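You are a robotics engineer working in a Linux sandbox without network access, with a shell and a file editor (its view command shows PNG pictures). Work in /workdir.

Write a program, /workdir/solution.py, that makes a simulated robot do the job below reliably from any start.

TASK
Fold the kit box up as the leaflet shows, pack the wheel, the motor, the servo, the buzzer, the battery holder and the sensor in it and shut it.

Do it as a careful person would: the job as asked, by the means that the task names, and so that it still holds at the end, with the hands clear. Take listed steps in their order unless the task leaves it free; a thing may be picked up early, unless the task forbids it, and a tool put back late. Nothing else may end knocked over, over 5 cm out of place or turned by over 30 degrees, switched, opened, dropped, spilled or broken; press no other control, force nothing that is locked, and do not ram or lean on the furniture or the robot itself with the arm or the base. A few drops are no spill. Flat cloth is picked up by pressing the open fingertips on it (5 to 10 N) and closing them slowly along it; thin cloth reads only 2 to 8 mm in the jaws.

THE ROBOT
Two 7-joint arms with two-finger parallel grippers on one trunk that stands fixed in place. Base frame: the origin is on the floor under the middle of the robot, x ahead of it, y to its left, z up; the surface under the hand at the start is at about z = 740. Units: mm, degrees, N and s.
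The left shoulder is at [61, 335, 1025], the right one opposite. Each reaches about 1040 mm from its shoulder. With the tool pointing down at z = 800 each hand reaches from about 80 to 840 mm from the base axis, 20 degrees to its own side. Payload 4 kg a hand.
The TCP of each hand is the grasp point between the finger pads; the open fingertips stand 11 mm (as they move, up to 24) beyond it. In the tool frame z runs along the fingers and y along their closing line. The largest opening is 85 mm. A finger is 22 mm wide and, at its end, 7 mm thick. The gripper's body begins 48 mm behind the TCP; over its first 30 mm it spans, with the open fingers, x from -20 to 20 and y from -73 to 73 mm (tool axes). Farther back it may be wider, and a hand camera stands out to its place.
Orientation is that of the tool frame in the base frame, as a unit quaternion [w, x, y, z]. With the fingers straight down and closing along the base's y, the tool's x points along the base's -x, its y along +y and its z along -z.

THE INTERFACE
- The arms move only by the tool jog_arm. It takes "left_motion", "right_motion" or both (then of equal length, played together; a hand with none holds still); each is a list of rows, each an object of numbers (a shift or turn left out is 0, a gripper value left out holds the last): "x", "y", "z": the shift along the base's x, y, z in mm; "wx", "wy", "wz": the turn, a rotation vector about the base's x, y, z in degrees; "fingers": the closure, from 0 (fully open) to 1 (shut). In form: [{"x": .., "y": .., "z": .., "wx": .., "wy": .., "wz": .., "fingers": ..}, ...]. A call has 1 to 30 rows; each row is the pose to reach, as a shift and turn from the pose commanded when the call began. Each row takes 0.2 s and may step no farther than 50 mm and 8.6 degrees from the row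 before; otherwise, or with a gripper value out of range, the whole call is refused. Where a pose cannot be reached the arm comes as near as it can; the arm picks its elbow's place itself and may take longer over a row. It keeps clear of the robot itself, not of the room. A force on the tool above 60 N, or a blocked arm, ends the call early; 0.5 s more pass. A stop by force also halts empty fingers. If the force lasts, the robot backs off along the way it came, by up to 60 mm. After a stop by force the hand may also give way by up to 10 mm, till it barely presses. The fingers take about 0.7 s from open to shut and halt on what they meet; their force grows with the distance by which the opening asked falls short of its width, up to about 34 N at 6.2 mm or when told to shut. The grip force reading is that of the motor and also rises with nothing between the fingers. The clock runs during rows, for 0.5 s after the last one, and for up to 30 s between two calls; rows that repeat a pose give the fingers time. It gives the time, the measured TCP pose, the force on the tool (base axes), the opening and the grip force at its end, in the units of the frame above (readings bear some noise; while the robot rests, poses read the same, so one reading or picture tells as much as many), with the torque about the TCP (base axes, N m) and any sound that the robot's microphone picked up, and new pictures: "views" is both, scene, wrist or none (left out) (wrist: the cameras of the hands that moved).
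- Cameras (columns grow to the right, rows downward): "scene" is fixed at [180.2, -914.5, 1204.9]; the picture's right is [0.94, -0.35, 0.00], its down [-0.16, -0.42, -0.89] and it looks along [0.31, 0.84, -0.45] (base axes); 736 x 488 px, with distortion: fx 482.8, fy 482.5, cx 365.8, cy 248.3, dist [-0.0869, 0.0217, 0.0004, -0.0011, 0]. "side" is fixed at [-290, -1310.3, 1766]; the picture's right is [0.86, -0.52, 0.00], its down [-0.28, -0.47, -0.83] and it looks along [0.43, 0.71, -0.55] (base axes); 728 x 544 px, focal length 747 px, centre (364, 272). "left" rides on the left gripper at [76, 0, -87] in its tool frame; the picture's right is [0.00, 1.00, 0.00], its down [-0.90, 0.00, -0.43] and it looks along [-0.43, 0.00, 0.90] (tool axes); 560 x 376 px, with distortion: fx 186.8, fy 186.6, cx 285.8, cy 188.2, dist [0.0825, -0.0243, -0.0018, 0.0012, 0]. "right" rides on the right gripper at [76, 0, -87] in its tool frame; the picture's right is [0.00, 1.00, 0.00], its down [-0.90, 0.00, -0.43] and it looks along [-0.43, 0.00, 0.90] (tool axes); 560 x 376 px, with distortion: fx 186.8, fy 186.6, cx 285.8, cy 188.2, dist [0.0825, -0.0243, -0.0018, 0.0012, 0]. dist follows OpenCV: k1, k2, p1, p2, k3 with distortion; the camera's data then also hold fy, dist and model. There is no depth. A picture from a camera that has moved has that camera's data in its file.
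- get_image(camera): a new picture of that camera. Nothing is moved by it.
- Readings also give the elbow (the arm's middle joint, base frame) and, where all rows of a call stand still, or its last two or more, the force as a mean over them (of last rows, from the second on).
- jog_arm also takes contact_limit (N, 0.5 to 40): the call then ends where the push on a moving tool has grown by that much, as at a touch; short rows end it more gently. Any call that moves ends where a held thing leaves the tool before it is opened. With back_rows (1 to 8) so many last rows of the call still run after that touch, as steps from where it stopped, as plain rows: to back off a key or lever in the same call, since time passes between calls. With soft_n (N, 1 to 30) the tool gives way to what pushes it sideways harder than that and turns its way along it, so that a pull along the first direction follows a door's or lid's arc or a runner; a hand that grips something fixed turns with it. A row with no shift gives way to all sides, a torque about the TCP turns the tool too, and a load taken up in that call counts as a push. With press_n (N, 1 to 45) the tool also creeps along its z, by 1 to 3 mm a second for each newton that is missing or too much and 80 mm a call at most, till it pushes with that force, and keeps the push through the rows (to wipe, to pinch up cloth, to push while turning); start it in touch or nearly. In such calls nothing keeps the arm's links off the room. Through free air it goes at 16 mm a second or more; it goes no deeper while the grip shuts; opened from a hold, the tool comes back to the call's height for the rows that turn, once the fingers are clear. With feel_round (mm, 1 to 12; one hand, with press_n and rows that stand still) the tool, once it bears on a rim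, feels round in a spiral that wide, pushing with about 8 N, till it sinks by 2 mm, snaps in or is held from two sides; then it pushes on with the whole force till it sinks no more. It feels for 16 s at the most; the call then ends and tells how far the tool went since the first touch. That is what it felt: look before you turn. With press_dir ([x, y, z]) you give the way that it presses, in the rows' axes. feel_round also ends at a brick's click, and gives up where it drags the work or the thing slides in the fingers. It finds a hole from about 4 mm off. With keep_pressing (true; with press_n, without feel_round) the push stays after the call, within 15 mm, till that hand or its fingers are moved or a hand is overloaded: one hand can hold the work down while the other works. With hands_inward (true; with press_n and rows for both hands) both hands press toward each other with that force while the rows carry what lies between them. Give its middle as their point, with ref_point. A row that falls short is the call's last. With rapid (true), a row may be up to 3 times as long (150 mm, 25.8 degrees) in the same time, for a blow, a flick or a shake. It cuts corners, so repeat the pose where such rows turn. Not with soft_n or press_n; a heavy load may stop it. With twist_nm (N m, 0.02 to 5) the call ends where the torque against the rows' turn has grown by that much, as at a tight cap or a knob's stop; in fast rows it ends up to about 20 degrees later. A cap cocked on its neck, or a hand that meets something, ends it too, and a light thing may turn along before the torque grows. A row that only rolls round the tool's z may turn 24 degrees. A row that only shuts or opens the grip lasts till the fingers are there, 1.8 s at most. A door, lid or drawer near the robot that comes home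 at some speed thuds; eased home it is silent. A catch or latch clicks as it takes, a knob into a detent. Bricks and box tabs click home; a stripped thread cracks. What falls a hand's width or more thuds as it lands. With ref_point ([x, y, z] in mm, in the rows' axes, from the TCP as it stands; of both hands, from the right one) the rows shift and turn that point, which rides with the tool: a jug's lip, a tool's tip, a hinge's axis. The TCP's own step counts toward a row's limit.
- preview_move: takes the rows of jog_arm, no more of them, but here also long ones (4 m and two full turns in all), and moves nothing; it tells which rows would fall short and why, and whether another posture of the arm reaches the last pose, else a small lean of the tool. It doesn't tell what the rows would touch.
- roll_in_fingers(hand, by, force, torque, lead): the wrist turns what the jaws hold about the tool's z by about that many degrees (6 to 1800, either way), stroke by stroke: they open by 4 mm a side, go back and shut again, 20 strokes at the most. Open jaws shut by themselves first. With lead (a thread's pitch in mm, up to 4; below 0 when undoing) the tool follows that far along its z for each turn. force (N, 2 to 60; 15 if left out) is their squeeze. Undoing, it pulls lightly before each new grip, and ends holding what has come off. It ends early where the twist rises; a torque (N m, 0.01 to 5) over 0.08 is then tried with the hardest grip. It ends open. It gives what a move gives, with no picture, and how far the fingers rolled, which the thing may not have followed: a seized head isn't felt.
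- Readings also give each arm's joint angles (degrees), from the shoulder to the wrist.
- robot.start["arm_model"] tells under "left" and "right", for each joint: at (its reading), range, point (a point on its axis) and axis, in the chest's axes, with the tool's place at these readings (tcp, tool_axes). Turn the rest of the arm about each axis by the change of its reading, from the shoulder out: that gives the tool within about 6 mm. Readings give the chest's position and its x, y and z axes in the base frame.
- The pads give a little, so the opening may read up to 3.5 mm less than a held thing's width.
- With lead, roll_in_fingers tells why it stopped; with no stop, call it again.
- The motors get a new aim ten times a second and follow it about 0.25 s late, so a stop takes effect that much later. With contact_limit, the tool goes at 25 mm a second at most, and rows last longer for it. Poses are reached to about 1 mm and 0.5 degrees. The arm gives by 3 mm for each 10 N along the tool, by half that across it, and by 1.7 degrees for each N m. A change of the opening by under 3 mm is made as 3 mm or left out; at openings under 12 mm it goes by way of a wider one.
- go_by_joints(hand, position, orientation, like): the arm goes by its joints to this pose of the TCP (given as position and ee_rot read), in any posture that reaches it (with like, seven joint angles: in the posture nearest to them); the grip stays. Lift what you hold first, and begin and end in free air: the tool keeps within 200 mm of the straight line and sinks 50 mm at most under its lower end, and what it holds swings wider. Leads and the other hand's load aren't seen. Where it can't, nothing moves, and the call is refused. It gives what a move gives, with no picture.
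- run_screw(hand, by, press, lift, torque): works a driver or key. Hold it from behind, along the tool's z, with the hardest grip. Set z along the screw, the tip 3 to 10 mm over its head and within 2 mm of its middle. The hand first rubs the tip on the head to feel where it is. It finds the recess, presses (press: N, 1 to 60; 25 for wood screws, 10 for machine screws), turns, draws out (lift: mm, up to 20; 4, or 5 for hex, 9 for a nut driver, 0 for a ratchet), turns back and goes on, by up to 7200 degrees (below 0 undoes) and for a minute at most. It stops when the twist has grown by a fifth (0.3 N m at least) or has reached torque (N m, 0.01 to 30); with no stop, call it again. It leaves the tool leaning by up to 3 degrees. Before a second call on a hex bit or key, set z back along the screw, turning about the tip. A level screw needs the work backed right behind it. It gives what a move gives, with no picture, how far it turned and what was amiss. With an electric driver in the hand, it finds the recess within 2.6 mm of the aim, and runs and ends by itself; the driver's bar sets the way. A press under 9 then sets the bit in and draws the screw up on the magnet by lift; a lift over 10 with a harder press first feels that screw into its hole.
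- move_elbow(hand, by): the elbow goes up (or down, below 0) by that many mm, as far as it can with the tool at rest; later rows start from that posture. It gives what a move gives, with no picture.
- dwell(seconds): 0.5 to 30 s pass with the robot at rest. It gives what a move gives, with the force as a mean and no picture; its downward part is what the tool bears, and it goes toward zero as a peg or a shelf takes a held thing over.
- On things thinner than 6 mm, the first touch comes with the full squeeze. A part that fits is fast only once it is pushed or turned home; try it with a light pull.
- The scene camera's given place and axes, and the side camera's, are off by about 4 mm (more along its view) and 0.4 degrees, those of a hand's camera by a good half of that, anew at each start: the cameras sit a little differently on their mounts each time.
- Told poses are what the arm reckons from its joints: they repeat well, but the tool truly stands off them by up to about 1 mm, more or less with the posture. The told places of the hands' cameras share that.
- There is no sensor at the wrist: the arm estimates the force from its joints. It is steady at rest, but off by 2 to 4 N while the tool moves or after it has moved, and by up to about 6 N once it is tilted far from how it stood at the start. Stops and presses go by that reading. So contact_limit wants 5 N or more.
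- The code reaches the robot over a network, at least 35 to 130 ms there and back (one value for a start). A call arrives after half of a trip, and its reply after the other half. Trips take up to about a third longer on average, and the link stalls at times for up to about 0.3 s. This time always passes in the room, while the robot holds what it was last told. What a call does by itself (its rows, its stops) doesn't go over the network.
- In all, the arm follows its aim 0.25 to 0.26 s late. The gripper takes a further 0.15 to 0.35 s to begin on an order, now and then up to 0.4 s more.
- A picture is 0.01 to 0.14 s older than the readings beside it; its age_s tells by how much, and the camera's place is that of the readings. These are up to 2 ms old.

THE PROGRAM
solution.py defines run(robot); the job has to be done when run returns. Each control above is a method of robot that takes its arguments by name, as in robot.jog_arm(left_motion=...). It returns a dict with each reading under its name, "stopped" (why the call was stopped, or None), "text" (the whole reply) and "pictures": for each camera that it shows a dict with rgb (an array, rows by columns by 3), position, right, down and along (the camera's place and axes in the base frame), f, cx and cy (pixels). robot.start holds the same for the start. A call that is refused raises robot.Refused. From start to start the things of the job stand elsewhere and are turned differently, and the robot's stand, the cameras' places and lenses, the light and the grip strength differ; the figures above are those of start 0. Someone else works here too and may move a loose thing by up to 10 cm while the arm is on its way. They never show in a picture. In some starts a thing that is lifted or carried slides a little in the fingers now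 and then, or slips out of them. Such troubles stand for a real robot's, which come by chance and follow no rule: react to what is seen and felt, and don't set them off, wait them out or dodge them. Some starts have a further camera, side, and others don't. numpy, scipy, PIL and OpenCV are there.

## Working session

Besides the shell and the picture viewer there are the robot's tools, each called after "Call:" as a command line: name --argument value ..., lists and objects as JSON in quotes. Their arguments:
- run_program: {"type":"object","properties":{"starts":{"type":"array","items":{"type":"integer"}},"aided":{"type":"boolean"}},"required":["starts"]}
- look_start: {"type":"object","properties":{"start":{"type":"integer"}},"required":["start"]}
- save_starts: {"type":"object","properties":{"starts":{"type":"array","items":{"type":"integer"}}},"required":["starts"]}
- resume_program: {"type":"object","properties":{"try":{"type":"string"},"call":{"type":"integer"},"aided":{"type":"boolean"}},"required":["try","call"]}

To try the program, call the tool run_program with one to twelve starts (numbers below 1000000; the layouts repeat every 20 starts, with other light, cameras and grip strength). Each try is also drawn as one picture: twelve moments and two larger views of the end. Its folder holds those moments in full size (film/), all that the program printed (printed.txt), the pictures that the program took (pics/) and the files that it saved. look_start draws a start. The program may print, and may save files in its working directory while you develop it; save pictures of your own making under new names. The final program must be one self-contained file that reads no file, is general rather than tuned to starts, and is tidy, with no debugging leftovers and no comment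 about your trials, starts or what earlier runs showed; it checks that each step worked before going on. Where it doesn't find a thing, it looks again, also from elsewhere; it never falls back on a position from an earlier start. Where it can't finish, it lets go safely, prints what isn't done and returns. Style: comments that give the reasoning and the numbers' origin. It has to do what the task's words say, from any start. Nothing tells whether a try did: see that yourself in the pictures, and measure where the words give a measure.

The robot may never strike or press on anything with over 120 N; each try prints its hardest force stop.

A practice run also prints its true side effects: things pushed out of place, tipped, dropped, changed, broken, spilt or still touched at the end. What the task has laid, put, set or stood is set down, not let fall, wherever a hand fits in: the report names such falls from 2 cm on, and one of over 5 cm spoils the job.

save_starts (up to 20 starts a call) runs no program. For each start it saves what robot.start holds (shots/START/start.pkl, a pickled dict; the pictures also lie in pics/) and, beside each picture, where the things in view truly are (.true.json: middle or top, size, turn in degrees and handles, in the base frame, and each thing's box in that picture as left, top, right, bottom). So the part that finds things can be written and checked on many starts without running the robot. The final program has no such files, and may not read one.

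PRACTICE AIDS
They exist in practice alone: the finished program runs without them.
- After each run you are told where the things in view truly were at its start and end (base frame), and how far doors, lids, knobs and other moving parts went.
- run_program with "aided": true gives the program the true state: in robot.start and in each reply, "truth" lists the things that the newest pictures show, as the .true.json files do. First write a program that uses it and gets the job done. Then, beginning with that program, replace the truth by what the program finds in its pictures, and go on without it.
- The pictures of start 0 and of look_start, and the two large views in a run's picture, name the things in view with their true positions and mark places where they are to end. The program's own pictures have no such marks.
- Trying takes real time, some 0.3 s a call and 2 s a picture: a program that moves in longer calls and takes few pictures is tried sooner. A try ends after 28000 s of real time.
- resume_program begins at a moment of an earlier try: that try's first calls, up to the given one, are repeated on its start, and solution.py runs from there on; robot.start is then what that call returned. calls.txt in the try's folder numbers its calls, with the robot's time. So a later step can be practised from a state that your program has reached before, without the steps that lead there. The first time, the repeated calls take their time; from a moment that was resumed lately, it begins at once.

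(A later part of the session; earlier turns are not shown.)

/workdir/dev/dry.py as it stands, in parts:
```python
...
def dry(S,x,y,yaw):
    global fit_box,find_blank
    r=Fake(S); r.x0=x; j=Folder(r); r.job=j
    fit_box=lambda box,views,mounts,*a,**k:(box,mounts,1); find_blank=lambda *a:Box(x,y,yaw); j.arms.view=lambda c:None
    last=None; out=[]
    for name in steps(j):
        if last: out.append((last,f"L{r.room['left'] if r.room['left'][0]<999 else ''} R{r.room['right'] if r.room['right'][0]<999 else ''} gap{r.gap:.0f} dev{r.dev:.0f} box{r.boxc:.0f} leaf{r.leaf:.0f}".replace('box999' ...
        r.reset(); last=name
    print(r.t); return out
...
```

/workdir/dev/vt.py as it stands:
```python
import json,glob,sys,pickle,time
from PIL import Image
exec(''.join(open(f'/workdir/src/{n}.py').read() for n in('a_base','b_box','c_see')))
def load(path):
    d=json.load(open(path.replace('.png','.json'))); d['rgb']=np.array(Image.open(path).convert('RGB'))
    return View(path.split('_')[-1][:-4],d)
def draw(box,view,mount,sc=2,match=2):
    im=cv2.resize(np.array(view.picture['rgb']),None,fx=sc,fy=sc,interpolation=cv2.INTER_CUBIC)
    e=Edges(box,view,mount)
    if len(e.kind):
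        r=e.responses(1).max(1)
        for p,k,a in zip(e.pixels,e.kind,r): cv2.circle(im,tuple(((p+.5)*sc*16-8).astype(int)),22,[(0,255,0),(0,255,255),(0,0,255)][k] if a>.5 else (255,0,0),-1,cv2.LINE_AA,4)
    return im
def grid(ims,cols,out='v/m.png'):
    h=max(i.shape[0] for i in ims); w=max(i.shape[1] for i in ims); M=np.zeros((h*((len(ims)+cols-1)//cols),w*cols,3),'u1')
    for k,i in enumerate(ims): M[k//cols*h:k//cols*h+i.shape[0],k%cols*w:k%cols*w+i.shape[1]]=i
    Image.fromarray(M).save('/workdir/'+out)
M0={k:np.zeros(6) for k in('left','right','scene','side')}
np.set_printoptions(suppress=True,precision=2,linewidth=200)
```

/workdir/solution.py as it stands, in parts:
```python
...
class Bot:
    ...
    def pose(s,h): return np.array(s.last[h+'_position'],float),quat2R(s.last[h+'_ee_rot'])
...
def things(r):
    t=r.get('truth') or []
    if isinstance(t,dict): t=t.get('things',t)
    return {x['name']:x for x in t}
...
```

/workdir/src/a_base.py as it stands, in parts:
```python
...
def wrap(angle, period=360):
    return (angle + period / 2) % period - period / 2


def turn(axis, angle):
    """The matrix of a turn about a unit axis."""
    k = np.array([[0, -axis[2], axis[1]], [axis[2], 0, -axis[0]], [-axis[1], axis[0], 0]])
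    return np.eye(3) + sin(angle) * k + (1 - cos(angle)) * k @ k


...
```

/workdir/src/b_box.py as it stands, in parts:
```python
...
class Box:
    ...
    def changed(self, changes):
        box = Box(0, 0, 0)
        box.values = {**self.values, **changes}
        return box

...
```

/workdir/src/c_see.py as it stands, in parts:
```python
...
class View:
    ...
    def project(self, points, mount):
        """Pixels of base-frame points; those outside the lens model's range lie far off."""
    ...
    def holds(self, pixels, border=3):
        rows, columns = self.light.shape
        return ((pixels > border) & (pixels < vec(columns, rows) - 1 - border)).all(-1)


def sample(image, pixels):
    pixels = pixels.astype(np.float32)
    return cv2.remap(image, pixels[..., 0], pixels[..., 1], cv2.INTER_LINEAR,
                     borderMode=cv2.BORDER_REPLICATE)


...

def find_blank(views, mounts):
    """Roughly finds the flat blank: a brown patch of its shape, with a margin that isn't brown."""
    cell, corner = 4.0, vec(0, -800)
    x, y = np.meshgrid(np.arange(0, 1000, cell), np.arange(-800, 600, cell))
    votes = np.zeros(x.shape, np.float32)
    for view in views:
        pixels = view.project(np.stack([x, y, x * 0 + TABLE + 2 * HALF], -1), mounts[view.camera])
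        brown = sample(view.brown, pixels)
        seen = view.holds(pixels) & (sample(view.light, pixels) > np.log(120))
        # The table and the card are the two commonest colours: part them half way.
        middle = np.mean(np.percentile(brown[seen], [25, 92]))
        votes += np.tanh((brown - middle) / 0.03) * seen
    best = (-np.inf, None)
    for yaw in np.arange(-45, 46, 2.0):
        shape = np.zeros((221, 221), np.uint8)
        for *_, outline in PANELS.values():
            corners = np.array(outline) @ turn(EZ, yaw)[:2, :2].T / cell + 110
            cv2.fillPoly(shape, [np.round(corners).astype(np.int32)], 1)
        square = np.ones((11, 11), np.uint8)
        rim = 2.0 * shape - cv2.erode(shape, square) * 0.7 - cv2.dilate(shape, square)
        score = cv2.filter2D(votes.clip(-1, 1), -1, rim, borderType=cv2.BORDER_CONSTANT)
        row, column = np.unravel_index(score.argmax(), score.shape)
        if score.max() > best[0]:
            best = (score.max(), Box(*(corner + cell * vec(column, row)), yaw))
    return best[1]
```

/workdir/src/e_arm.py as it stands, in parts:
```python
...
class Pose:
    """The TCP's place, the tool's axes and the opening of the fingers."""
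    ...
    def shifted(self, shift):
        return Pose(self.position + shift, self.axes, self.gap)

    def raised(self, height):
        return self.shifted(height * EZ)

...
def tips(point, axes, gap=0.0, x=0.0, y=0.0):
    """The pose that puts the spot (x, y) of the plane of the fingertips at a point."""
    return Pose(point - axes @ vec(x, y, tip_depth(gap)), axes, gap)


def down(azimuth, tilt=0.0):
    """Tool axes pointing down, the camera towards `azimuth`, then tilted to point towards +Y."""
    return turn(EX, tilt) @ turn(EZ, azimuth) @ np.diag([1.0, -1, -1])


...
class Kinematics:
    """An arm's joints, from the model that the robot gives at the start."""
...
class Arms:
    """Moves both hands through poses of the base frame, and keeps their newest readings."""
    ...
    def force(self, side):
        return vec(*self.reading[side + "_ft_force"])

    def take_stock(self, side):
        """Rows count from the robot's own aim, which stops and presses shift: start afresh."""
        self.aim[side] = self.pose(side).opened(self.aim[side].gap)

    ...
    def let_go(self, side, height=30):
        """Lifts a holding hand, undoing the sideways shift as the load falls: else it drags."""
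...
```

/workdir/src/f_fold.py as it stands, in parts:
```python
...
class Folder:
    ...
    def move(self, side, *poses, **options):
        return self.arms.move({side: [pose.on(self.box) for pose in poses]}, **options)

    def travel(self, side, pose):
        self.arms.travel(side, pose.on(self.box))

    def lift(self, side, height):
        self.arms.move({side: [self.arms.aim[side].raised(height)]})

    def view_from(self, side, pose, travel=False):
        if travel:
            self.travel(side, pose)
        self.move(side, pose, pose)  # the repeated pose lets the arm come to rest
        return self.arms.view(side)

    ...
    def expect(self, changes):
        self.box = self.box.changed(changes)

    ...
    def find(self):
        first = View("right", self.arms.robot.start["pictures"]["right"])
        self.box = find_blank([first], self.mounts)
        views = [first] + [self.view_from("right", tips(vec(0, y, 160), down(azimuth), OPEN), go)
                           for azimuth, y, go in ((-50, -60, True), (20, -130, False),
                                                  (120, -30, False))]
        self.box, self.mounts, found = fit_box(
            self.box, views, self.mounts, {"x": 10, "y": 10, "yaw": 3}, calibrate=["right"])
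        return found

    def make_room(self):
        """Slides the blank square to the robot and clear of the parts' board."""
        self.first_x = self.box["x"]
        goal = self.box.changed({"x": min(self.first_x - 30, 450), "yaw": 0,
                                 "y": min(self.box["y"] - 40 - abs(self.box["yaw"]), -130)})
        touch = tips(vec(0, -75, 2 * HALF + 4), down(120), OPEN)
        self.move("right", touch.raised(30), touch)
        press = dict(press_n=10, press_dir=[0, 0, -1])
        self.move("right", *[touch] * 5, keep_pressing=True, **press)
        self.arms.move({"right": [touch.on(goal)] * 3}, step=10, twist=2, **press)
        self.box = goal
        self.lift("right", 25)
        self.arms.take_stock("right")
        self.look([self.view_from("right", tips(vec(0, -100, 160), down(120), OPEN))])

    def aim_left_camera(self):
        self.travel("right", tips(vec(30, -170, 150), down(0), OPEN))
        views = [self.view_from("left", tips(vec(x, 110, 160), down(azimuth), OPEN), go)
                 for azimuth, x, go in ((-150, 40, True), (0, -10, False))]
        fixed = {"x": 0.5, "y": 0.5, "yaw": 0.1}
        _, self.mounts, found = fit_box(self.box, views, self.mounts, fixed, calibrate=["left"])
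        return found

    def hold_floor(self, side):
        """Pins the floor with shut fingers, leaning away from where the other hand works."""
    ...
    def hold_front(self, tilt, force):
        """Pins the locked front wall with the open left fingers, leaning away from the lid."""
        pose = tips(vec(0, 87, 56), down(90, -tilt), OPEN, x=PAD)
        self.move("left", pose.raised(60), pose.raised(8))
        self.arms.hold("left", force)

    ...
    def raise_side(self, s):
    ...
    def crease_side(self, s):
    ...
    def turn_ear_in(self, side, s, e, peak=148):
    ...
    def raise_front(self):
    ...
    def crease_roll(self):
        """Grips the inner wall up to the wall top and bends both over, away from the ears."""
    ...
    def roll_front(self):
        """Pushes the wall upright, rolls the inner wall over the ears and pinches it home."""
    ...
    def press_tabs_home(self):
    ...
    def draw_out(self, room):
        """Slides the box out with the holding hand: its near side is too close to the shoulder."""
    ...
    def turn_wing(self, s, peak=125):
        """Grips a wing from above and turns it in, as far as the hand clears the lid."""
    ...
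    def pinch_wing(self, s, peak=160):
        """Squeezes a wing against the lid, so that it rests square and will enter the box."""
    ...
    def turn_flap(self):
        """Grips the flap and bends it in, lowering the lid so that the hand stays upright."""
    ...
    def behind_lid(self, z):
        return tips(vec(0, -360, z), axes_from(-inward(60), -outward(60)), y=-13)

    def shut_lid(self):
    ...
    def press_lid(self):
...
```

```bash
cd /workdir; python3 - <<'E'
p='src/c_see.py'; s=open(p).read()
a=s.index('def find_blank'); 
s=s[:a]+'''# A map of the table: the base-frame x and y of cells 4 mm wide.
CELL = 4.0
MAP_X, MAP_Y = np.meshgrid(np.arange(0, 1000, CELL), np.arange(-800, 600, CELL))


def brown_map(views, mounts):
    """For each cell, from -1 (bare table) to 1 (card or wood); 0 where it isn't seen."""
    cells = np.stack([MAP_X, MAP_Y, np.full(MAP_X.shape, TABLE + 2 * HALF)], -1)
    votes = np.zeros(MAP_X.shape, np.float32)
    for view in views:
        pixels = view.project(cells, mounts[view.camera])
        brown = sample(view.brown, pixels)
        seen = view.holds(pixels) & (sample(view.light, pixels) > np.log(120))
        # The table and the card are the two commonest colours: part them half way.
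        middle = np.mean(np.percentile(brown[seen], [25, 92]))
        votes += np.tanh((brown - middle) / 0.03) * seen
    return votes.clip(-1, 1)


def blank_shape(yaw, middle, size):
    """The flat blank drawn in cells, with the middle of its floor at `middle`."""
    shape = np.zeros(size, np.uint8)
    for *_, outline in PANELS.values():
        corners = np.array(outline) @ turn(EZ, yaw)[:2, :2].T / CELL + middle
        cv2.fillPoly(shape, [np.round(corners).astype(np.int32)], 1)
    return shape


def find_blank(views, mounts):
    """Roughly finds the flat blank: a brown patch of its shape, with a margin that isn't brown."""
    votes, square = brown_map(views, mounts), np.ones((11, 11), np.uint8)
    best = (-np.inf, None)
    for yaw in np.arange(-45, 46, 2.0):
        shape = blank_shape(yaw, 110, (221, 221))
        rim = 2.0 * shape - 0.7 * cv2.erode(shape, square) - cv2.dilate(shape, square)
        score = cv2.filter2D(votes, -1, rim, borderType=cv2.BORDER_CONSTANT)
        if score.max() > best[0]:
            cell = np.unravel_index(score.argmax(), score.shape)
            best = (score.max(), Box(MAP_X[cell], MAP_Y[cell], yaw))
    return best[1]


def board_edge(box, views, mounts, x):
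    """The y at which the parts' board begins, in the lane of the front fingers at this x."""
    middle = vec(box["x"] - MAP_X[0, 0], box["y"] - MAP_Y[0, 0]) / CELL
    blank = cv2.dilate(blank_shape(box["yaw"], middle, MAP_X.shape), np.ones((5, 5), np.uint8))
    wood = ndimage.binary_opening((brown_map(views, mounts) > 0.3) & (blank == 0), np.ones((2, 2)))
    lane = wood & (abs(MAP_X - x) < 90) & (MAP_Y > box["y"] + 100)
    return MAP_Y[lane].min() if lane.any() else np.inf


'''
open(p,'w').write(s)
p='src/f_fold.py'; s=open(p).read()
def R(a,b,n=1):
    global s
    assert s.count(a)>=1,a
    s=s.replace(a,b)
R('''calibrate=["right"])
        return found''','''calibrate=["right"])
        self.first_x = self.box["x"]
        self.board_y = board_edge(self.box, views, self.mounts, min(self.first_x + 35, 450))
        return found''')
R('''        self.first_x = self.box["x"]
        goal = self.box.changed({"x": min(self.first_x - 30, 450), "yaw": 0,
                                 "y": min(self.box["y"] - 40 - abs(self.box["yaw"]), -130)})''','''        goal = self.box.changed({"x": min(self.first_x - 30, 450), "yaw": 0,
                                 "y": min(self.board_y - 255, -140)})''')
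open(p,'w').write(s)
E
sed -i 's/global fit_box,find_blank/global fit_box,find_blank,board_edge; board_edge=lambda *a: y+240/' dev/dry.py
cat > dev/dbg.py <<'E'


import pickle, base64, time, traceback
LOG=None
def log(*a):
    global LOG
    if LOG is None: LOG=open('log.txt','w',buffering=1)
    print(*a,file=LOG)
SH={'left side':('side',1),'right side':('side',-1),'left front ear':('ear',1,1),'right front ear':('ear',-1,1),'left back ear':('ear',1,-1),'right back ear':('ear',-1,-1),'front wall':'front','wall top':'top','inner wall':'inner','back wall':'back','lid':'lid','left lid wing':('wing',1),'right lid wing':('wing',-1),'lid flap':'flap'}
def short(k): return k if isinstance(k,str) else k[0]+''.join('+' if x>0 else '-' for x in k[1:])
class Spy:
    def __init__(s,robot,n=0): s.r=robot; s.start=robot.start; s.Refused=robot.Refused; s.n=n; s.T={}; s.things={}; s.peak=0; s.t=0; s.verbose=0
    def __getattr__(s,name):
        def call(**k):
            try: r=getattr(s.r,name)(**k)
            except s.r.Refused as e: s.n+=1; log('  REFUSED',s.n,name,str(e)[:200]); raise
            s.n+=1; s.t=r.get('t',s.t)
            t=r.get('truth') or []
            if isinstance(t,dict): t=t.get('things',t)
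            for x in t:
                s.things[x['name']]=x
                if x['name']=='kit box': s.T.update(x=x['centre'][0],y=x['centre'][1],yaw=wrap(x['yaw']-180))
                elif x['name'][8:] in SH: s.T[SH[x['name'][8:]]]=x['now']
            known=('left_','right_','chest','truth','text','pictures','stopped','left joints allow','right joints allow')
            for key,v in r.items():
                if key!='t' and not key.startswith(known): log('  NOTE',s.n,key[:50],':',str(v)[:130])
            if r.get('stopped'): log('  STOP',s.n,r['stopped'][:110])
            if name!='get_image':
                F={h:np.linalg.norm(r[h+'_ft_force']) for h in HANDS if h not in s.job.arms.holding}
                s.peak=max([s.peak,*F.values()])
                if s.verbose: log('   ',s.n,name[:3],*[f"{h[0]} F{r[h+'_ft_force']} g{r[h+'_finger_gap']}".replace(', ',',') for h in HANDS if h+'_motion' in k or name!='jog_arm'])
            return r
        return call
def state(j): return {k:v for k,v in vars(j).items() if k not in('arms','box')}|dict(box=j.box and j.box.values,aim={h:vars(p) for h,p in j.arms.aim.items()},holding=dict(j.arms.holding),kin={h:vars(k) for h,k in j.arms.kinematics.items()})
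def restore(robot,blob):
    d=pickle.loads(base64.b64decode(blob)); j=Job.__new__(Job); a=j.arms=Arms.__new__(Arms)
    a.robot,a.reading,a.heard=robot,robot.start,''; a.aim={h:Pose(**p) for h,p in d.pop('aim').items()}; a.holding=d.pop('holding'); a.kinematics={}
    for h,k in d.pop('kin').items(): a.kinematics[h]=Kinematics.__new__(Kinematics); vars(a.kinematics[h]).update(k)
    j.box=Box(0,0,0).changed(d.pop('box')); vars(j).update(d); return j
_look=Job.look
def look(j,views,*hinges,**kw):
    r=j.arms.robot; before=dict(j.box.values); out=_look(j,views,*hinges,**kw); T=dict(r.T); r.T.clear()
    with open('looks.pkl','ab') as f: pickle.dump(dict(n=r.n,step=r.step,before=before,after=j.box.values,T=T,hinges=hinges,kw=kw,mounts=j.mounts,views=[(v.camera,{k:(cv2.imencode('.png',np.asarray(x))[1] if k=='rgb' else x) for k,x in v.picture.items()}) for v in views]),f)
    b=j.box; d=vec(*[b[k]-before[k] for k in('x','y','yaw')]).round(1)
    log(f"  look {r.n} {b['x']:.0f},{b['y']:.0f},{b['yaw']:.1f} d{d.tolist()}",f"err{vec(*[b[k]-T[k] for k in('x','y','yaw')]).round(1).tolist()}" if 'x' in T else '',f"q{out:.2f}",*[f"{short(h)}={b[h]:.0f}"+(f"/{T[h]:.0f}" if h in T else '') for h in hinges],*[f"({short(h)} {T[h]:.0f})" for h in HINGES if h in T and h not in hinges and abs(T[h]-b[h])>3])
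    return out
Job.look=look
RESUME=None; UNTIL=None; VERBOSE=()
def run(robot):
    spy=Spy(robot,RESUME[1] if RESUME else 0); j=restore(spy,RESUME[2]) if RESUME else Job(spy); spy.job=j; S={}; t0=time.time()
    todo=steps(j)
    if RESUME: todo=todo[[n for n,_ in todo].index(RESUME[0]):]
    try:
        for name,f in todo:
            S[name]=(spy.n,base64.b64encode(pickle.dumps(state(j))).decode()); pickle.dump(S,open('states.pkl','wb'))
            if name==UNTIL: break
            spy.step=name; spy.peak=0; spy.verbose=name in VERBOSE; n0=spy.n; log(f'# {name} call {n0} t={spy.t:.0f} real {time.time()-t0:.0f}'); out=f()
            if spy.peak>25: log('  peak',round(spy.peak))
        log('# finished',spy.n,spy.t,round(time.time()-t0))
    except Exception: log('FAIL',traceback.format_exc()[-600:])
E
cat > src/g_run.py <<'E'
Job = Folder
def steps(j):
    a = j.arms
    top = lambda side, x, y, z, az, go=False: j.view_from(side, tips(vec(x, y, z), down(az), OPEN), go)
    sides = [("side", -1), ("side", 1)]
    S = []
    def step(name): return lambda f: S.append((name, f))
    S += [("find", lambda: (log(j.find(), j.board_y, j.mounts['right'].round(2)), j.look([a.view('right')]))), ("room", j.make_room), ("aim", lambda: log(j.aim_left_camera(), j.mounts['left'].round(2)))]
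    S += [("hold", lambda: (j.hold_floor("left"), j.look([top("right", 30, -100, 150, 0)])))]
    S += [("far", lambda: (j.raise_side(1), j.crease_side(1), j.lift("right", 30), j.draw_out(35), j.look([top("right", -20, -100, 150, 0)], sides[1])))]
    S += [("near", lambda: (j.move("right", tips(vec(-150, -60, 120), down(0), OPEN)), j.raise_side(-1), j.crease_side(-1), j.look([top("right", -50, -100, 150, 0)], *sides)))]
    S += [("backears", lambda: (j.turn_ear_in("right", 1, -1), j.turn_ear_in("right", -1, -1), j.look([top("right", -50, -140, 150, 0)], *sides, ("ear", 1, -1), ("ear", -1, -1))))]
    S += [("swap", lambda: (a.let_go("left", 100), j.move("left", tips(vec(0, 200, 130), down(0), OPEN)), j.look([top("right", -50, -100, 150, 0)], *sides), j.hold_floor("right"), j.look([top("left", -50, 100, 150, 0)], *sides)))]
    S += [("frontears", lambda: (j.turn_ear_in("left", 1, 1), j.turn_ear_in("left", -1, 1), j.look([top("left", 0, 160, 150, -90, True)], *sides, ("ear", 1, 1), ("ear", -1, 1))))]
    S += [("frontup", lambda: (j.raise_front(), j.look([top("left", 0, 150, 170, 0, True)], "front", "inner")))]
    S += [("crease", lambda: (j.crease_roll(), j.look([top("left", 0, 150, 170, 0)], "front", "top", "inner")))]
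    S += [("roll", lambda: (log("  pinched", j.roll_front()), log("  clicks", j.press_tabs_home())))]
    S += [("swap2", lambda: (a.let_go("right", 110), j.move("right", tips(vec(0, -220, 150), down(0, 0), OPEN)), j.look([top("left", 0, 80, 170, 90, True)], *sides), j.hold_front(35, 30), j.look([top("right", 0, -220, 170, 90)])))]
    S += [("back", j.raise_back)]
    S += [("shift", lambda: (j.lift("right", 50), j.draw_out(65), j.look([top("right", 0, -230, 300, 90), a.view("left")], "back", "lid")))]
    for s in (1, -1):
        S += [("wing%d" % s, lambda s=s: (j.turn_wing(s), j.look([a.view("right"), a.view("left")], "back", "lid", ("wing", s))))]
        S += [("pinch%d" % s, lambda s=s: (j.pinch_wing(s), j.look([top("right", 0, -200, 300, 90, True), a.view("left")], "back", "lid", ("wing", s))))]
    S += [("flap", lambda: (j.turn_flap(), j.look([top("right", 0, -240, 280, 0), a.view("left")], "back", "lid", "flap"), j.travel("right", j.behind_lid(240))))]
    S += [("free", lambda: (a.let_go("left", 60), j.look([top("left", 0, 60, 170, 90)], *sides, "back", "lid")))]
    S += [("shut", lambda: (j.hold_front(48, 25), j.shut_lid()))]
    S += [("press", lambda: (j.press_lid(), j.look([top("left", 0, 60, 170, 90)], "back", "lid")))]
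    return S
E
cat > mkd <<'E'
#!/bin/bash
# mkd [until] [verbose steps] [run_dir step]
cd /workdir; cat src/[a-z]_*.py dev/dbg.py > solution.py
echo "UNTIL='$1'; VERBOSE='$2'.split(',')" >> solution.py
if [ -n "$3" ]; then python3 - "$3" "$4" >> solution.py <<'P'
import pickle,sys
n,b=pickle.load(open(f'runs/{sys.argv[1]}/states.pkl','rb'))[sys.argv[2]]
print(f"RESUME=({sys.argv[2]!r},{n},{b!r})"); print('resume at call',n,file=sys.stderr)
P
fi
python3 -m py_compile solution.py
E
chmod +x mkd; cat > lg <<'E'
#!/bin/bash
cd /workdir; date; n=${2:-$(ls runs|tail -1|cut -d_ -f1)}; for d in runs/${n}*; do echo "=== $d"; cut -c1-${1:-200} $d/log.txt; done
E
./mkd frontup
```

```text
(no output)
```

Call:
run_program --starts '[18,6]' --aided true

```text
start 18: the program ran to its end; ended at 90 s after 42 calls; force stops 1, the hardest at 60 N; side effects: kit box is still touched; picture: runs/046_start18/film.png
truly, at the start (base frame, mm): kit box middle [376.0, -79.0, 741.0], turned -179.0 degrees; wheel middle [543.0, 255.0, 758.0], turned -131.0 degrees; kit box inside top [376.0, -81.0, 743.0], turned -179.0 degrees; motor middle [473.0, 314.0, 760.0], turned -39.0 degrees; servo middle [421.0, 254.0, 759.0], turned -44.0 degrees; buzzer middle [488.0, 192.0, 758.0], turned -46.0 degrees; battery holder middle [401.0, 377.0, 758.0], turned -43.0 degrees; sensor middle [348.0, 317.0, 758.0], turned -38.0 degrees; kit box front wall middle [374.0, 39.0, 741.0], turned to -0.0 degrees (shut 90.0, open 0.0); kit box wall top middle [374.0, 69.0, 741.0], turned to -0.0 degrees (shut 90.0, open 0.0); kit box inner wall middle [373.0, 98.0, 741.0], turned to -0.0 degrees (shut 90.0, open 0.0); kit box left side middle [499.0, -77.0, 741.0], turned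 to 0.0 degrees (shut 90.0, open 0.0); kit box right side middle [253.0, -81.0, 741.0], turned to 0.0 degrees (shut 90.0, open 0.0); kit box left front ear middle [497.0, 40.0, 741.0], turned to -0.0 degrees (shut 90.0, open 0.0); kit box right front ear middle [251.0, 37.0, 741.0], turned to -0.0 degrees (shut 90.0, open 0.0); kit box back wall middle [378.0, -197.0, 741.0], turned to -0.0 degrees (shut 90.0, open 0.0)
truly, at the end (base frame, mm): kit box middle [364.0, -120.0, 741.0], turned 179.0 degrees; wheel middle [543.0, 255.0, 758.0], turned -131.0 degrees; kit box inside top [364.0, -122.0, 743.0], turned 179.0 degrees; motor middle [473.0, 314.0, 760.0], turned -39.0 degrees; servo middle [421.0, 254.0, 759.0], turned -44.0 degrees; buzzer middle [488.0, 192.0, 758.0], turned -46.0 degrees; battery holder middle [401.0, 377.0, 758.0], turned -43.0 degrees; sensor middle [348.0, 317.0, 758.0], turned -38.0 degrees; kit box front wall middle [366.0, -2.0, 742.0], turned to 0.0 degrees (shut 90.0, open 0.0); kit box wall top middle [366.0, 28.0, 742.0], turned to -0.0 degrees (shut 90.0, open 0.0); kit box left side middle [461.0, -122.0, 768.0], turned to 88.0 degrees (shut 90.0, open 0.0); kit box left front ear middle [475.0, -7.0, 768.0], turned to -25.4 degrees (shut 90.0, open 0.0); kit box inner wall middle [366.0, 57.0, 742.0], turned to -0.0 degrees (shut 90.0, open 0.0); kit box right side middle [241.0, -119.0, 742.0], turned to 0.2 degrees (shut 90.0, open 0.0); kit box right front ear middle [243.0, -1.0, 742.0], turned to 0.0 degrees (shut 90.0, open 0.0); kit box left back ear middle [472.0, -237.0, 768.0], turned to -25.4 degrees (shut 90.0, open 0.0)
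truly, parts that move: kit box front wall turns from 90 (shut) to 0 (open) degrees: -0 at the start, -0 to -0 on the way, 0 at the end; kit box wall top turns from 90 (shut) to 0 (open) degrees: -0 at the start, -0 to -0 on the way, -0 at the end; kit box inner wall turns from 90 (shut) to 0 (open) degrees: -0 at the start, -0 to -0 on the way, -0 at the end; kit box left side turns from 90 (shut) to 0 (open) degrees: 0 at the start, 0 to 154 on the way, 88 at the end; kit box right side turns from 90 (shut) to 0 (open) degrees: 0 at the start, 0 to 0.2 on the way, 0.2 at the end; kit box left front ear turns from 90 (shut) to 0 (open) degrees: -0 at the start, -55.3 to -0 on the way, -25.4 at the end; kit box right front ear turns from 90 (shut) to 0 (open) degrees: -0 at the start, -0 to -0 on the way, 0 at the end; kit box back wall turns from 90 (shut) to 0 (open) degrees: -0 at the start, -0 to 0.1 on the way, 0.1 at the end

start 6: the program ran to its end; ended at 90 s after 42 calls; force stops 1, the hardest at 60 N; side effects: kit box is still touched; picture: runs/046_start6/film.png
truly, at the start (base frame, mm): kit box middle [454.0, -112.0, 741.0], turned -158.0 degrees; wheel middle [541.0, 137.0, 758.0], turned 157.0 degrees; kit box inside top [454.0, -113.0, 743.0], turned -158.0 degrees; motor middle [575.0, 222.0, 760.0], turned -111.0 degrees; servo middle [503.0, 254.0, 759.0], turned -116.0 degrees; buzzer middle [464.0, 171.0, 758.0], turned -118.0 degrees; battery holder middle [614.0, 311.0, 758.0], turned -115.0 degrees; sensor middle [540.0, 342.0, 758.0], turned -110.0 degrees; kit box front wall middle [410.0, -2.0, 741.0], turned to -0.0 degrees (shut 90.0, open 0.0); kit box wall top middle [398.0, 26.0, 741.0], turned to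 -0.0 degrees (shut 90.0, open 0.0); kit box inner wall middle [387.0, 53.0, 741.0], turned to -0.0 degrees (shut 90.0, open 0.0); kit box right front ear middle [296.0, -48.0, 741.0], turned to -0.0 degrees (shut 90.0, open 0.0); kit box right side middle [339.0, -157.0, 741.0], turned to 0.0 degrees (shut 90.0, open 0.0); kit box left front ear middle [524.0, 43.0, 741.0], turned to -0.0 degrees (shut 90.0, open 0.0); kit box left side middle [568.0, -66.0, 741.0], turned to 0.0 degrees (shut 90.0, open 0.0); goods board middle [542.0, 246.0, 744.0], turned 157.0 degrees
truly, at the end (base frame, mm): kit box middle [435.0, -147.0, 742.0], turned -165.0 degrees; wheel middle [541.0, 137.0, 758.0], turned 157.0 degrees; kit box inside top [435.0, -149.0, 743.0], turned -165.0 degrees; motor middle [575.0, 222.0, 760.0], turned -111.0 degrees; servo middle [503.0, 254.0, 759.0], turned -116.0 degrees; buzzer middle [464.0, 171.0, 758.0], turned -118.0 degrees; battery holder middle [614.0, 311.0, 758.0], turned -115.0 degrees; sensor middle [540.0, 342.0, 758.0], turned -110.0 degrees; kit box front wall middle [404.0, -33.0, 742.0], turned to 0.0 degrees (shut 90.0, open 0.0); kit box wall top middle [396.0, -4.0, 742.0], turned to 0.0 degrees (shut 90.0, open 0.0); kit box inner wall middle [388.0, 24.0, 742.0], turned to -0.0 degrees (shut 90.0, open 0.0); kit box left side middle [553.0, -115.0, 742.0], turned to 0.2 degrees (shut 90.0, open 0.0); kit box right side middle [316.0, -180.0, 742.0], turned to 0.2 degrees (shut 90.0, open 0.0); kit box left front ear middle [522.0, -2.0, 742.0], turned to 0.0 degrees (shut 90.0, open 0.0); kit box right front ear middle [285.0, -66.0, 742.0], turned to 0.0 degrees (shut 90.0, open 0.0); kit box left back ear middle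 [584.0, -228.0, 742.0], turned to 0.1 degrees (shut 90.0, open 0.0)
truly, parts that move: kit box front wall turns from 90 (shut) to 0 (open) degrees: -0 at the start, -0 to -0 on the way, 0 at the end; kit box wall top turns from 90 (shut) to 0 (open) degrees: -0 at the start, -0 to -0 on the way, 0 at the end; kit box inner wall turns from 90 (shut) to 0 (open) degrees: -0 at the start, -0 to -0 on the way, -0 at the end; kit box right front ear turns from 90 (shut) to 0 (open) degrees: -0 at the start, -0 to -0 on the way, 0 at the end; kit box right side turns from 90 (shut) to 0 (open) degrees: 0 at the start, 0 to 0.2 on the way, 0.2 at the end; kit box left front ear turns from 90 (shut) to 0 (open) degrees: -0 at the start, -0 to -0 on the way, 0 at the end; kit box left side turns from 90 (shut) to 0 (open) degrees: 0 at the start, 0 to 0.2 on the way, 0.2 at the end; kit box back wall turns from 90 (shut) to 0 (open) degrees: -0 at the start, -0 to -0 on the way, 0 at the end
```

```bash
cd /workdir; ./lg
```

```text
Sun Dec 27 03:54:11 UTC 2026
=== runs/046_start18
# find call 0 t=0 real 0
  NOTE 4 taken : 
  NOTE 6 taken : 
  NOTE 8 taken : 
0.8557046979865772 132.0 [ 0.28 -0.04 -0.28  0.92 -2.56 -4.12]
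  NOTE 9 taken : 
  look 9 376,-80,0.8 d[-0.1, 0.1, -0.0] err[0.2, -1.0, -0.2] q0.88
# room call 9 t=20 real 11
  NOTE 15 taken : 
  look 15 363,-140,-0.4 d[17.1, -0.1, -0.4] err[0.4, -21.1, -0.4] q0.41
# aim call 15 t=28 real 16
  NOTE 21 taken : 
  NOTE 23 taken : 
0.3858520900321543 [-0.14  0.2  -0.34 -1.36  0.87  2.48]
# hold call 23 t=55 real 27
  NOTE 29 taken : 
  look 29 363,-134,-0.4 d[-0.1, 5.7, -0.0] err[0.4, -15.4, -0.4] q0.30
# far call 29 t=63 real 33
  STOP 39 stopped in row 4 (right hand): the held thing left the tool; the commanded pose is now the measured one
  NOTE 42 stops so far : 1, the hardest at 60 N
  STOP 42 stopped in row 3 (left hand): the force on the tool passed its limit at 60 N (the readings are from after the 
FAIL     ~~~~~~~~~~^^^^
  File "solution.py", line 927, in draw_out
    self.arms.move({"left": [goal] * 2}, step=8, press_n=self.arms.holding["left"],
    ~~~~~~~~~~~~~~^^^^^^^^^^^^^^^^^^^^^^^^^^^^^^^^^^^^^^^^^^^^^^^^^^^^^^^^^^^^^^^^^
                   keep_pressing=True, press_dir=[0, 0, -1])
                   ^^^^^^^^^^^^^^^^^^^^^^^^^^^^^^^^^^^^^^^^^
  File "solution.py", line 547, in move
    raise Blocked(stopped)
<run_path>.Blocked: stopped in row 3 (left hand): the force on the tool passed its limit at 60 N (the readings are from after the stop); the commanded pose is now the measured one

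=== runs/046_start6
# find call 0 t=0 real 0
  NOTE 4 taken : 
  NOTE 6 taken : 
  NOTE 8 taken : 
0.8117178612059158 92.0 [ 0.03  0.09 -0.16  0.54 -1.05  1.29]
  NOTE 9 taken : 
  look 9 453,-112,22.0 d[0.1, -0.0, -0.0] err[-1.0, 0.2, -0.0] q0.85
# room call 9 t=19 real 10
  STOP 13 stopped in row 1 (right hand): the held thing left the tool; the commanded pose is now the measured one
  NOTE 16 taken : 
  look 16 420,-164,-1.2 d[-3.1, -1.1, -1.2] err[-13.2, -18.1, -16.2] q0.03
# aim call 16 t=29 real 16
  NOTE 22 taken : 
  NOTE 24 taken : 
0.0992 [ 0.07 -0.23 -0.08  1.1   1.28  0.69]
# hold call 24 t=56 real 28
  NOTE 30 taken : 
  look 30 422,-168,1.1 d[1.8, -3.7, 2.3] err[-11.4, -20.7, -13.9] q0.05
# far call 30 t=63 real 34
  NOTE 42 stops so far : 1, the hardest at 60 N
  STOP 42 stopped in row 3 (left hand): the force on the tool passed its limit at 60 N (the readings are from after the 
FAIL     ~~~~~~~~~~^^^^
  File "solution.py", line 927, in draw_out
    self.arms.move({"left": [goal] * 2}, step=8, press_n=self.arms.holding["left"],
    ~~~~~~~~~~~~~~^^^^^^^^^^^^^^^^^^^^^^^^^^^^^^^^^^^^^^^^^^^^^^^^^^^^^^^^^^^^^^^^^
                   keep_pressing=True, press_dir=[0, 0, -1])
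                   ^^^^^^^^^^^^^^^^^^^^^^^^^^^^^^^^^^^^^^^^^
  File "solution.py", line 547, in move
    raise Blocked(stopped)
<run_path>.Blocked: stopped in row 3 (left hand): the force on the tool passed its limit at 60 N (the readings are from after the stop); the commanded pose is now the measured one
```

```bash
cd /workdir; sed -i "s/known=('left_',/known=('taken','stops so far','left_',/" dev/dbg.py; ./mkd '' '' 046_start6 room; cat >> solution.py <<'E'
def steps(j):
    a=j.arms
    def tr(): 
        a.view('right'); T=a.robot.T; return T.get('x'),T.get('y'),T.get('yaw')
    def f():
        for force,tilt,gap,d in((10,0,85,-1),(4,0,85,1),(20,0,85,-1),(10,25,85,1),(10,25,85,-1),(10,0,0,1)):
            x,y,yaw=tr(); j.expect(dict(x=x,y=y,yaw=yaw))
            touch=tips(vec(0,-75,7),down(90,tilt),gap,x=-PAD*(tilt>0))
            j.move('right',touch.raised(30),touch)
            press=dict(press_n=force,press_dir=[0,0,-1],keep_pressing=True)
            j.move('right',*[touch]*8,**press); p0=a.pose('right').position; log(force,tilt,gap,'F',a.force('right'),tr())
            for k in(8,16,30):
                j.move('right',touch.shifted(vec(0,d*k,0)),step=4,**press); log('   ',k,a.force('right'),(a.pose('right').position-p0).round(1),tr())
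            j.lift('right',40); a.take_stock('right')
    return [('room',f)]
E
```

```text
resume at call 9
```

Call:
resume_program --try "046_start6" --call 9 --aided true

```text
start 6: the program ran to its end; ended at 70 s after 67 calls; force stops 0; side effects: none; picture: runs/047_start6/film.png
truly, at the start (base frame, mm): kit box middle [454.0, -112.0, 741.0], turned -158.0 degrees; wheel middle [541.0, 137.0, 758.0], turned 157.0 degrees; kit box inside top [454.0, -113.0, 743.0], turned -158.0 degrees; motor middle [575.0, 222.0, 760.0], turned -111.0 degrees; servo middle [503.0, 254.0, 759.0], turned -116.0 degrees; buzzer middle [464.0, 171.0, 758.0], turned -118.0 degrees; battery holder middle [614.0, 311.0, 758.0], turned -115.0 degrees; sensor middle [540.0, 342.0, 758.0], turned -110.0 degrees; kit box front wall middle [410.0, -2.0, 741.0], turned to -0.0 degrees (shut 90.0, open 0.0); kit box wall top middle [398.0, 26.0, 741.0], turned to -0.0 degrees (shut 90.0, open 0.0); kit box inner wall middle [387.0, 53.0, 741.0], turned to -0.0 degrees (shut 90.0, open 0.0); kit box right front ear middle [296.0, -48.0, 741.0], turned to -0.0 degrees (shut 90.0, open 0.0); kit box right side middle [339.0, -157.0, 741.0], turned to 0.0 degrees (shut 90.0, open 0.0); kit box left front ear middle [524.0, 43.0, 741.0], turned to -0.0 degrees (shut 90.0, open 0.0); kit box left side middle [568.0, -66.0, 741.0], turned to 0.0 degrees (shut 90.0, open 0.0); goods board middle [542.0, 246.0, 744.0], turned 157.0 degrees
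truly, at the end (base frame, mm): kit box middle [465.0, -118.0, 741.0], turned -158.0 degrees; wheel middle [541.0, 137.0, 758.0], turned 157.0 degrees; kit box inside top [466.0, -119.0, 743.0], turned -158.0 degrees; motor middle [575.0, 222.0, 760.0], turned -111.0 degrees; servo middle [503.0, 254.0, 759.0], turned -116.0 degrees; buzzer middle [464.0, 171.0, 758.0], turned -118.0 degrees; battery holder middle [614.0, 311.0, 758.0], turned -115.0 degrees; sensor middle [540.0, 342.0, 758.0], turned -110.0 degrees; kit box back wall middle [509.0, -227.0, 741.0], turned to 0.0 degrees (shut 90.0, open 0.0); kit box right back ear middle [395.0, -272.0, 742.0], turned to 0.2 degrees (shut 90.0, open 0.0); kit box left back ear middle [623.0, -181.0, 742.0], turned to 0.2 degrees (shut 90.0, open 0.0); kit box right side middle [351.0, -163.0, 742.0], turned to 0.4 degrees (shut 90.0, open 0.0); kit box left side middle [580.0, -72.0, 742.0], turned to 0.2 degrees (shut 90.0, open 0.0); kit box lid middle [552.0, -332.0, 741.0], turned to -0.0 degrees (shut 90.0, open 0.0); kit box front wall middle [421.0, -8.0, 742.0], turned to 0.1 degrees (shut 90.0, open 0.0); kit box right lid wing middle [448.0, -377.0, 742.0], turned to 0.0 degrees (shut 90.0, open 0.0)
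truly, parts that move: kit box front wall turns from 90 (shut) to 0 (open) degrees: -0 at the start, -0 to 0.1 on the way, 0.1 at the end; kit box wall top turns from 90 (shut) to 0 (open) degrees: -0 at the start, -0 to -0 on the way, -0 at the end; kit box inner wall turns from 90 (shut) to 0 (open) degrees: -0 at the start, -0 to -0 on the way, -0 at the end; kit box right front ear turns from 90 (shut) to 0 (open) degrees: -0 at the start, -0 to -0 on the way, -0 at the end; kit box right side turns from 90 (shut) to 0 (open) degrees: 0 at the start, 0 to 0.4 on the way, 0.4 at the end; kit box left front ear turns from 90 (shut) to 0 (open) degrees: -0 at the start, -0 to -0 on the way, -0 at the end; kit box left side turns from 90 (shut) to 0 (open) degrees: 0 at the start, 0 to 0.2 on the way, 0.2 at the end; kit box back wall turns from 90 (shut) to 0 (open) degrees: -0 at the start, -0 to 0.1 on the way, 0 at the end
```

```bash
cd /workdir; ./lg
```

```text
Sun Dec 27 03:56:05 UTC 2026
=== runs/047_start6
# room call 9 t=0 real 0
10 0 85 F [-2.  -0.3  9.5] (454.0, -112.0, 22.0)
    8 [-2.2  2.9 10.5] [ 3.  -3.9  0.1] (456.0, -115.0, 22.0)
    16 [-0.8  2.8  8.6] [  6.4 -11.8  -0.1] (460.0, -123.0, 22.0)
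    30 [-2.6  4.4 10.5] [ 12.  -23.8  -0.4] (465.0, -134.0, 22.0)
4 0 85 F [-1.1  0.1  2.8] (465.0, -135.0, 22.0)
    8 [-0.4 -1.6  1.8] [-2.9  7.3  0.1] (463.0, -130.0, 22.0)
    16 [-0.5 -2.1  2.6] [-6.4 14.1 -0.1] (461.0, -125.0, 22.0)
    30 [-0.3 -2.2  4.6] [-11.6  26.9   0. ] (458.0, -116.0, 22.0)
20 0 85 F [-4.6 -1.8 20.2] (458.0, -116.0, 22.0)
    8 [-5.4  4.5 19.2] [ 2.4 -2.2  0. ] (460.0, -118.0, 22.0)
    16 [-3.4  5.5 17.5] [ 5.9 -9.5 -0.2] (465.0, -125.0, 22.0)
    30 [-3.7  6.8 20.7] [ 11.7 -21.3  -0.2] (470.0, -136.0, 22.0)
10 25 85 F [-1.6  0.7  9.7] (470.0, -138.0, 22.0)
    8 [ 1.5 -4.7  8. ] [-1.2  5.3 -0.2] (470.0, -133.0, 22.0)
    16 [ 1.5 -5.  10.1] [-3.6 11.9 -0.5] (468.0, -127.0, 22.0)
    30 [ 3.6 -4.3  9.1] [-9.1 25.4 -0.7] (463.0, -114.0, 22.0)
  STOP 53 stopped in row 1 (right hand): the held thing left the tool; the commanded pose is now the measured one
10 25 85 F [-3.7 -1.3  9.7] (462.0, -113.0, 22.0)
    8 [-3.1  2.6 10. ] [ 2.5 -4.6  0.3] (465.0, -118.0, 22.0)
    16 [-2.8  1.9  9.7] [  5.8 -12.4   0.1] (468.0, -125.0, 22.0)
    30 [-2.1  1.8 10.6] [ 11.  -25.3   0.2] (473.0, -138.0, 22.0)
10 0 0 F [-3.4 -2.1 10.1] (473.0, -139.0, 22.0)
    8 [-0.9 -4.1  9.6] [-1.2  6.1  0.1] (472.0, -134.0, 22.0)
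    16 [-0.8 -3.4  9.8] [-4.  12.9  0. ] (470.0, -129.0, 22.0)
    30 [ 0.2 -2.8  9.9] [-9.3 26.7  0.1] (466.0, -118.0, 22.0)
# finished 76 69.5 48
```

```bash
cd /workdir; sed -n 36,44p runs/046_start18/calls.txt | cut -c1-260; ./mkd '' '' 046_start18 far; cat >> solution.py <<'E'
def steps(j):
    a=j.arms
    def tr(): 
        a.view('right'); T=a.robot.T; return T.get('x'),T.get('y'),T.get('yaw')
    def f():
        a.take_stock('right'); p0=a.pose('left').position; log(a.force('left'),p0)
        for force in (35,15):
            press=dict(press_n=force,press_dir=[0,0,-1],keep_pressing=True)
            a.move({'left':[a.aim['left']]*5},**press); log(force,a.force('left'))
            for k in(4,4,4,8,8):
                a.move({'left':[a.aim['left'].shifted(k*EX)]},step=3,**press); log('   ',k,a.force('left'),(a.pose('left').position-p0).round(1),tr())
    return [('far',f)]
E
```

```text
36 74.8 s jog_arm
37 78.1 s jog_arm
38 83.7 s dwell
39 84.9 s jog_arm
40 87.0 s jog_arm
41 88.5 s jog_arm
42 89.6 s jog_armresume at call 29
```

Call:
resume_program --try "046_start18" --call 41 --aided true

```text
start 18: the program ran to its end; ended at 94 s after 8 calls; force stops 1, the hardest at 60 N; side effects: kit box is still touched; picture: runs/048_start18/film.png
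truly, at the start (base frame, mm): kit box middle [376.0, -79.0, 741.0], turned -179.0 degrees; wheel middle [543.0, 255.0, 758.0], turned -131.0 degrees; kit box inside top [376.0, -81.0, 743.0], turned -179.0 degrees; motor middle [473.0, 314.0, 760.0], turned -39.0 degrees; servo middle [421.0, 254.0, 759.0], turned -44.0 degrees; buzzer middle [488.0, 192.0, 758.0], turned -46.0 degrees; battery holder middle [401.0, 377.0, 758.0], turned -43.0 degrees; sensor middle [348.0, 317.0, 758.0], turned -38.0 degrees; kit box front wall middle [374.0, 39.0, 741.0], turned to -0.0 degrees (shut 90.0, open 0.0); kit box wall top middle [374.0, 69.0, 741.0], turned to -0.0 degrees (shut 90.0, open 0.0); kit box inner wall middle [373.0, 98.0, 741.0], turned to -0.0 degrees (shut 90.0, open 0.0); kit box left side middle [499.0, -77.0, 741.0], turned to 0.0 degrees (shut 90.0, open 0.0); kit box right side middle [253.0, -81.0, 741.0], turned to 0.0 degrees (shut 90.0, open 0.0); kit box left front ear middle [497.0, 40.0, 741.0], turned to -0.0 degrees (shut 90.0, open 0.0); kit box right front ear middle [251.0, 37.0, 741.0], turned to -0.0 degrees (shut 90.0, open 0.0); kit box back wall middle [378.0, -197.0, 741.0], turned to -0.0 degrees (shut 90.0, open 0.0)
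truly, at the end (base frame, mm): kit box middle [370.0, -121.0, 741.0], turned 179.0 degrees; wheel middle [543.0, 255.0, 758.0], turned -131.0 degrees; kit box inside top [370.0, -122.0, 743.0], turned 179.0 degrees; motor middle [473.0, 314.0, 760.0], turned -39.0 degrees; servo middle [421.0, 254.0, 759.0], turned -44.0 degrees; buzzer middle [488.0, 192.0, 758.0], turned -46.0 degrees; battery holder middle [401.0, 377.0, 758.0], turned -43.0 degrees; sensor middle [348.0, 317.0, 758.0], turned -38.0 degrees; kit box front wall middle [373.0, -2.0, 742.0], turned to 0.4 degrees (shut 90.0, open 0.0); kit box wall top middle [374.0, 27.0, 742.0], turned to -0.0 degrees (shut 90.0, open 0.0); kit box left side middle [468.0, -123.0, 768.0], turned to 87.8 degrees (shut 90.0, open 0.0); kit box left front ear middle [483.0, -8.0, 767.0], turned to -25.4 degrees (shut 90.0, open 0.0); kit box inner wall middle [374.0, 57.0, 742.0], turned to -0.0 degrees (shut 90.0, open 0.0); kit box right side middle [247.0, -118.0, 742.0], turned to 0.3 degrees (shut 90.0, open 0.0); kit box right front ear middle [250.0, -1.0, 742.0], turned to -0.0 degrees (shut 90.0, open 0.0); kit box left back ear middle [478.0, -238.0, 767.0], turned to -25.4 degrees (shut 90.0, open 0.0)
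truly, parts that move: kit box front wall turns from 90 (shut) to 0 (open) degrees: -0 at the start, -0 to 0.4 on the way, 0.4 at the end; kit box wall top turns from 90 (shut) to 0 (open) degrees: -0 at the start, -0 to -0 on the way, -0 at the end; kit box inner wall turns from 90 (shut) to 0 (open) degrees: -0 at the start, -0 to -0 on the way, -0 at the end; kit box left side turns from 90 (shut) to 0 (open) degrees: 0 at the start, 0 to 154 on the way, 87.8 at the end; kit box right side turns from 90 (shut) to 0 (open) degrees: 0 at the start, 0 to 0.3 on the way, 0.3 at the end; kit box left front ear turns from 90 (shut) to 0 (open) degrees: -0 at the start, -55.3 to -0 on the way, -25.4 at the end; kit box right front ear turns from 90 (shut) to 0 (open) degrees: -0 at the start, -0 to -0 on the way, -0 at the end; kit box back wall turns from 90 (shut) to 0 (open) degrees: -0 at the start, -0 to 0.1 on the way, 0.1 at the end
```

```bash
cd /workdir; ./lg
```

```text
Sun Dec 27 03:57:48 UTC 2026
=== runs/048_start18
# far call 29 t=0 real 0
[-3.1 -0.1 35.4] [363.4 -71.3 763.4]
35 [-2.9 -0.3 35.2]
    4 [-7.4  1.2 36.8] [0.2 0.  0. ] (363.0, -120.0, -1.0)
    4 [-11.9   1.5  36. ] [ 0.4 -0.1  0. ] (363.0, -120.0, -1.0)
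    4 [-13.5   1.2  33.9] [ 4.  -0.3  0.1] (366.0, -120.0, -1.0)
  STOP 37 stopped in row 3 (left hand): the force on the tool passed its limit at 60 N (the readings are from after the 
FAIL                                                                                                           ~^^
  File "solution.py", line 1155, in f
    a.move({'left':[a.aim['left'].shifted(k*EX)]},step=3,**press); log('   ',k,a.force('left'),(a.pose('left').position-p0).round(1),tr())
    ~~~~~~^^^^^^^^^^^^^^^^^^^^^^^^^^^^^^^^^^^^^^^^^^^^^^^^^^^^^^^
  File "solution.py", line 547, in move
    raise Blocked(stopped)
<run_path>.Blocked: stopped in row 3 (left hand): the force on the tool passed its limit at 60 N (the readings are from after the stop); the commanded pose is now the measured one
```

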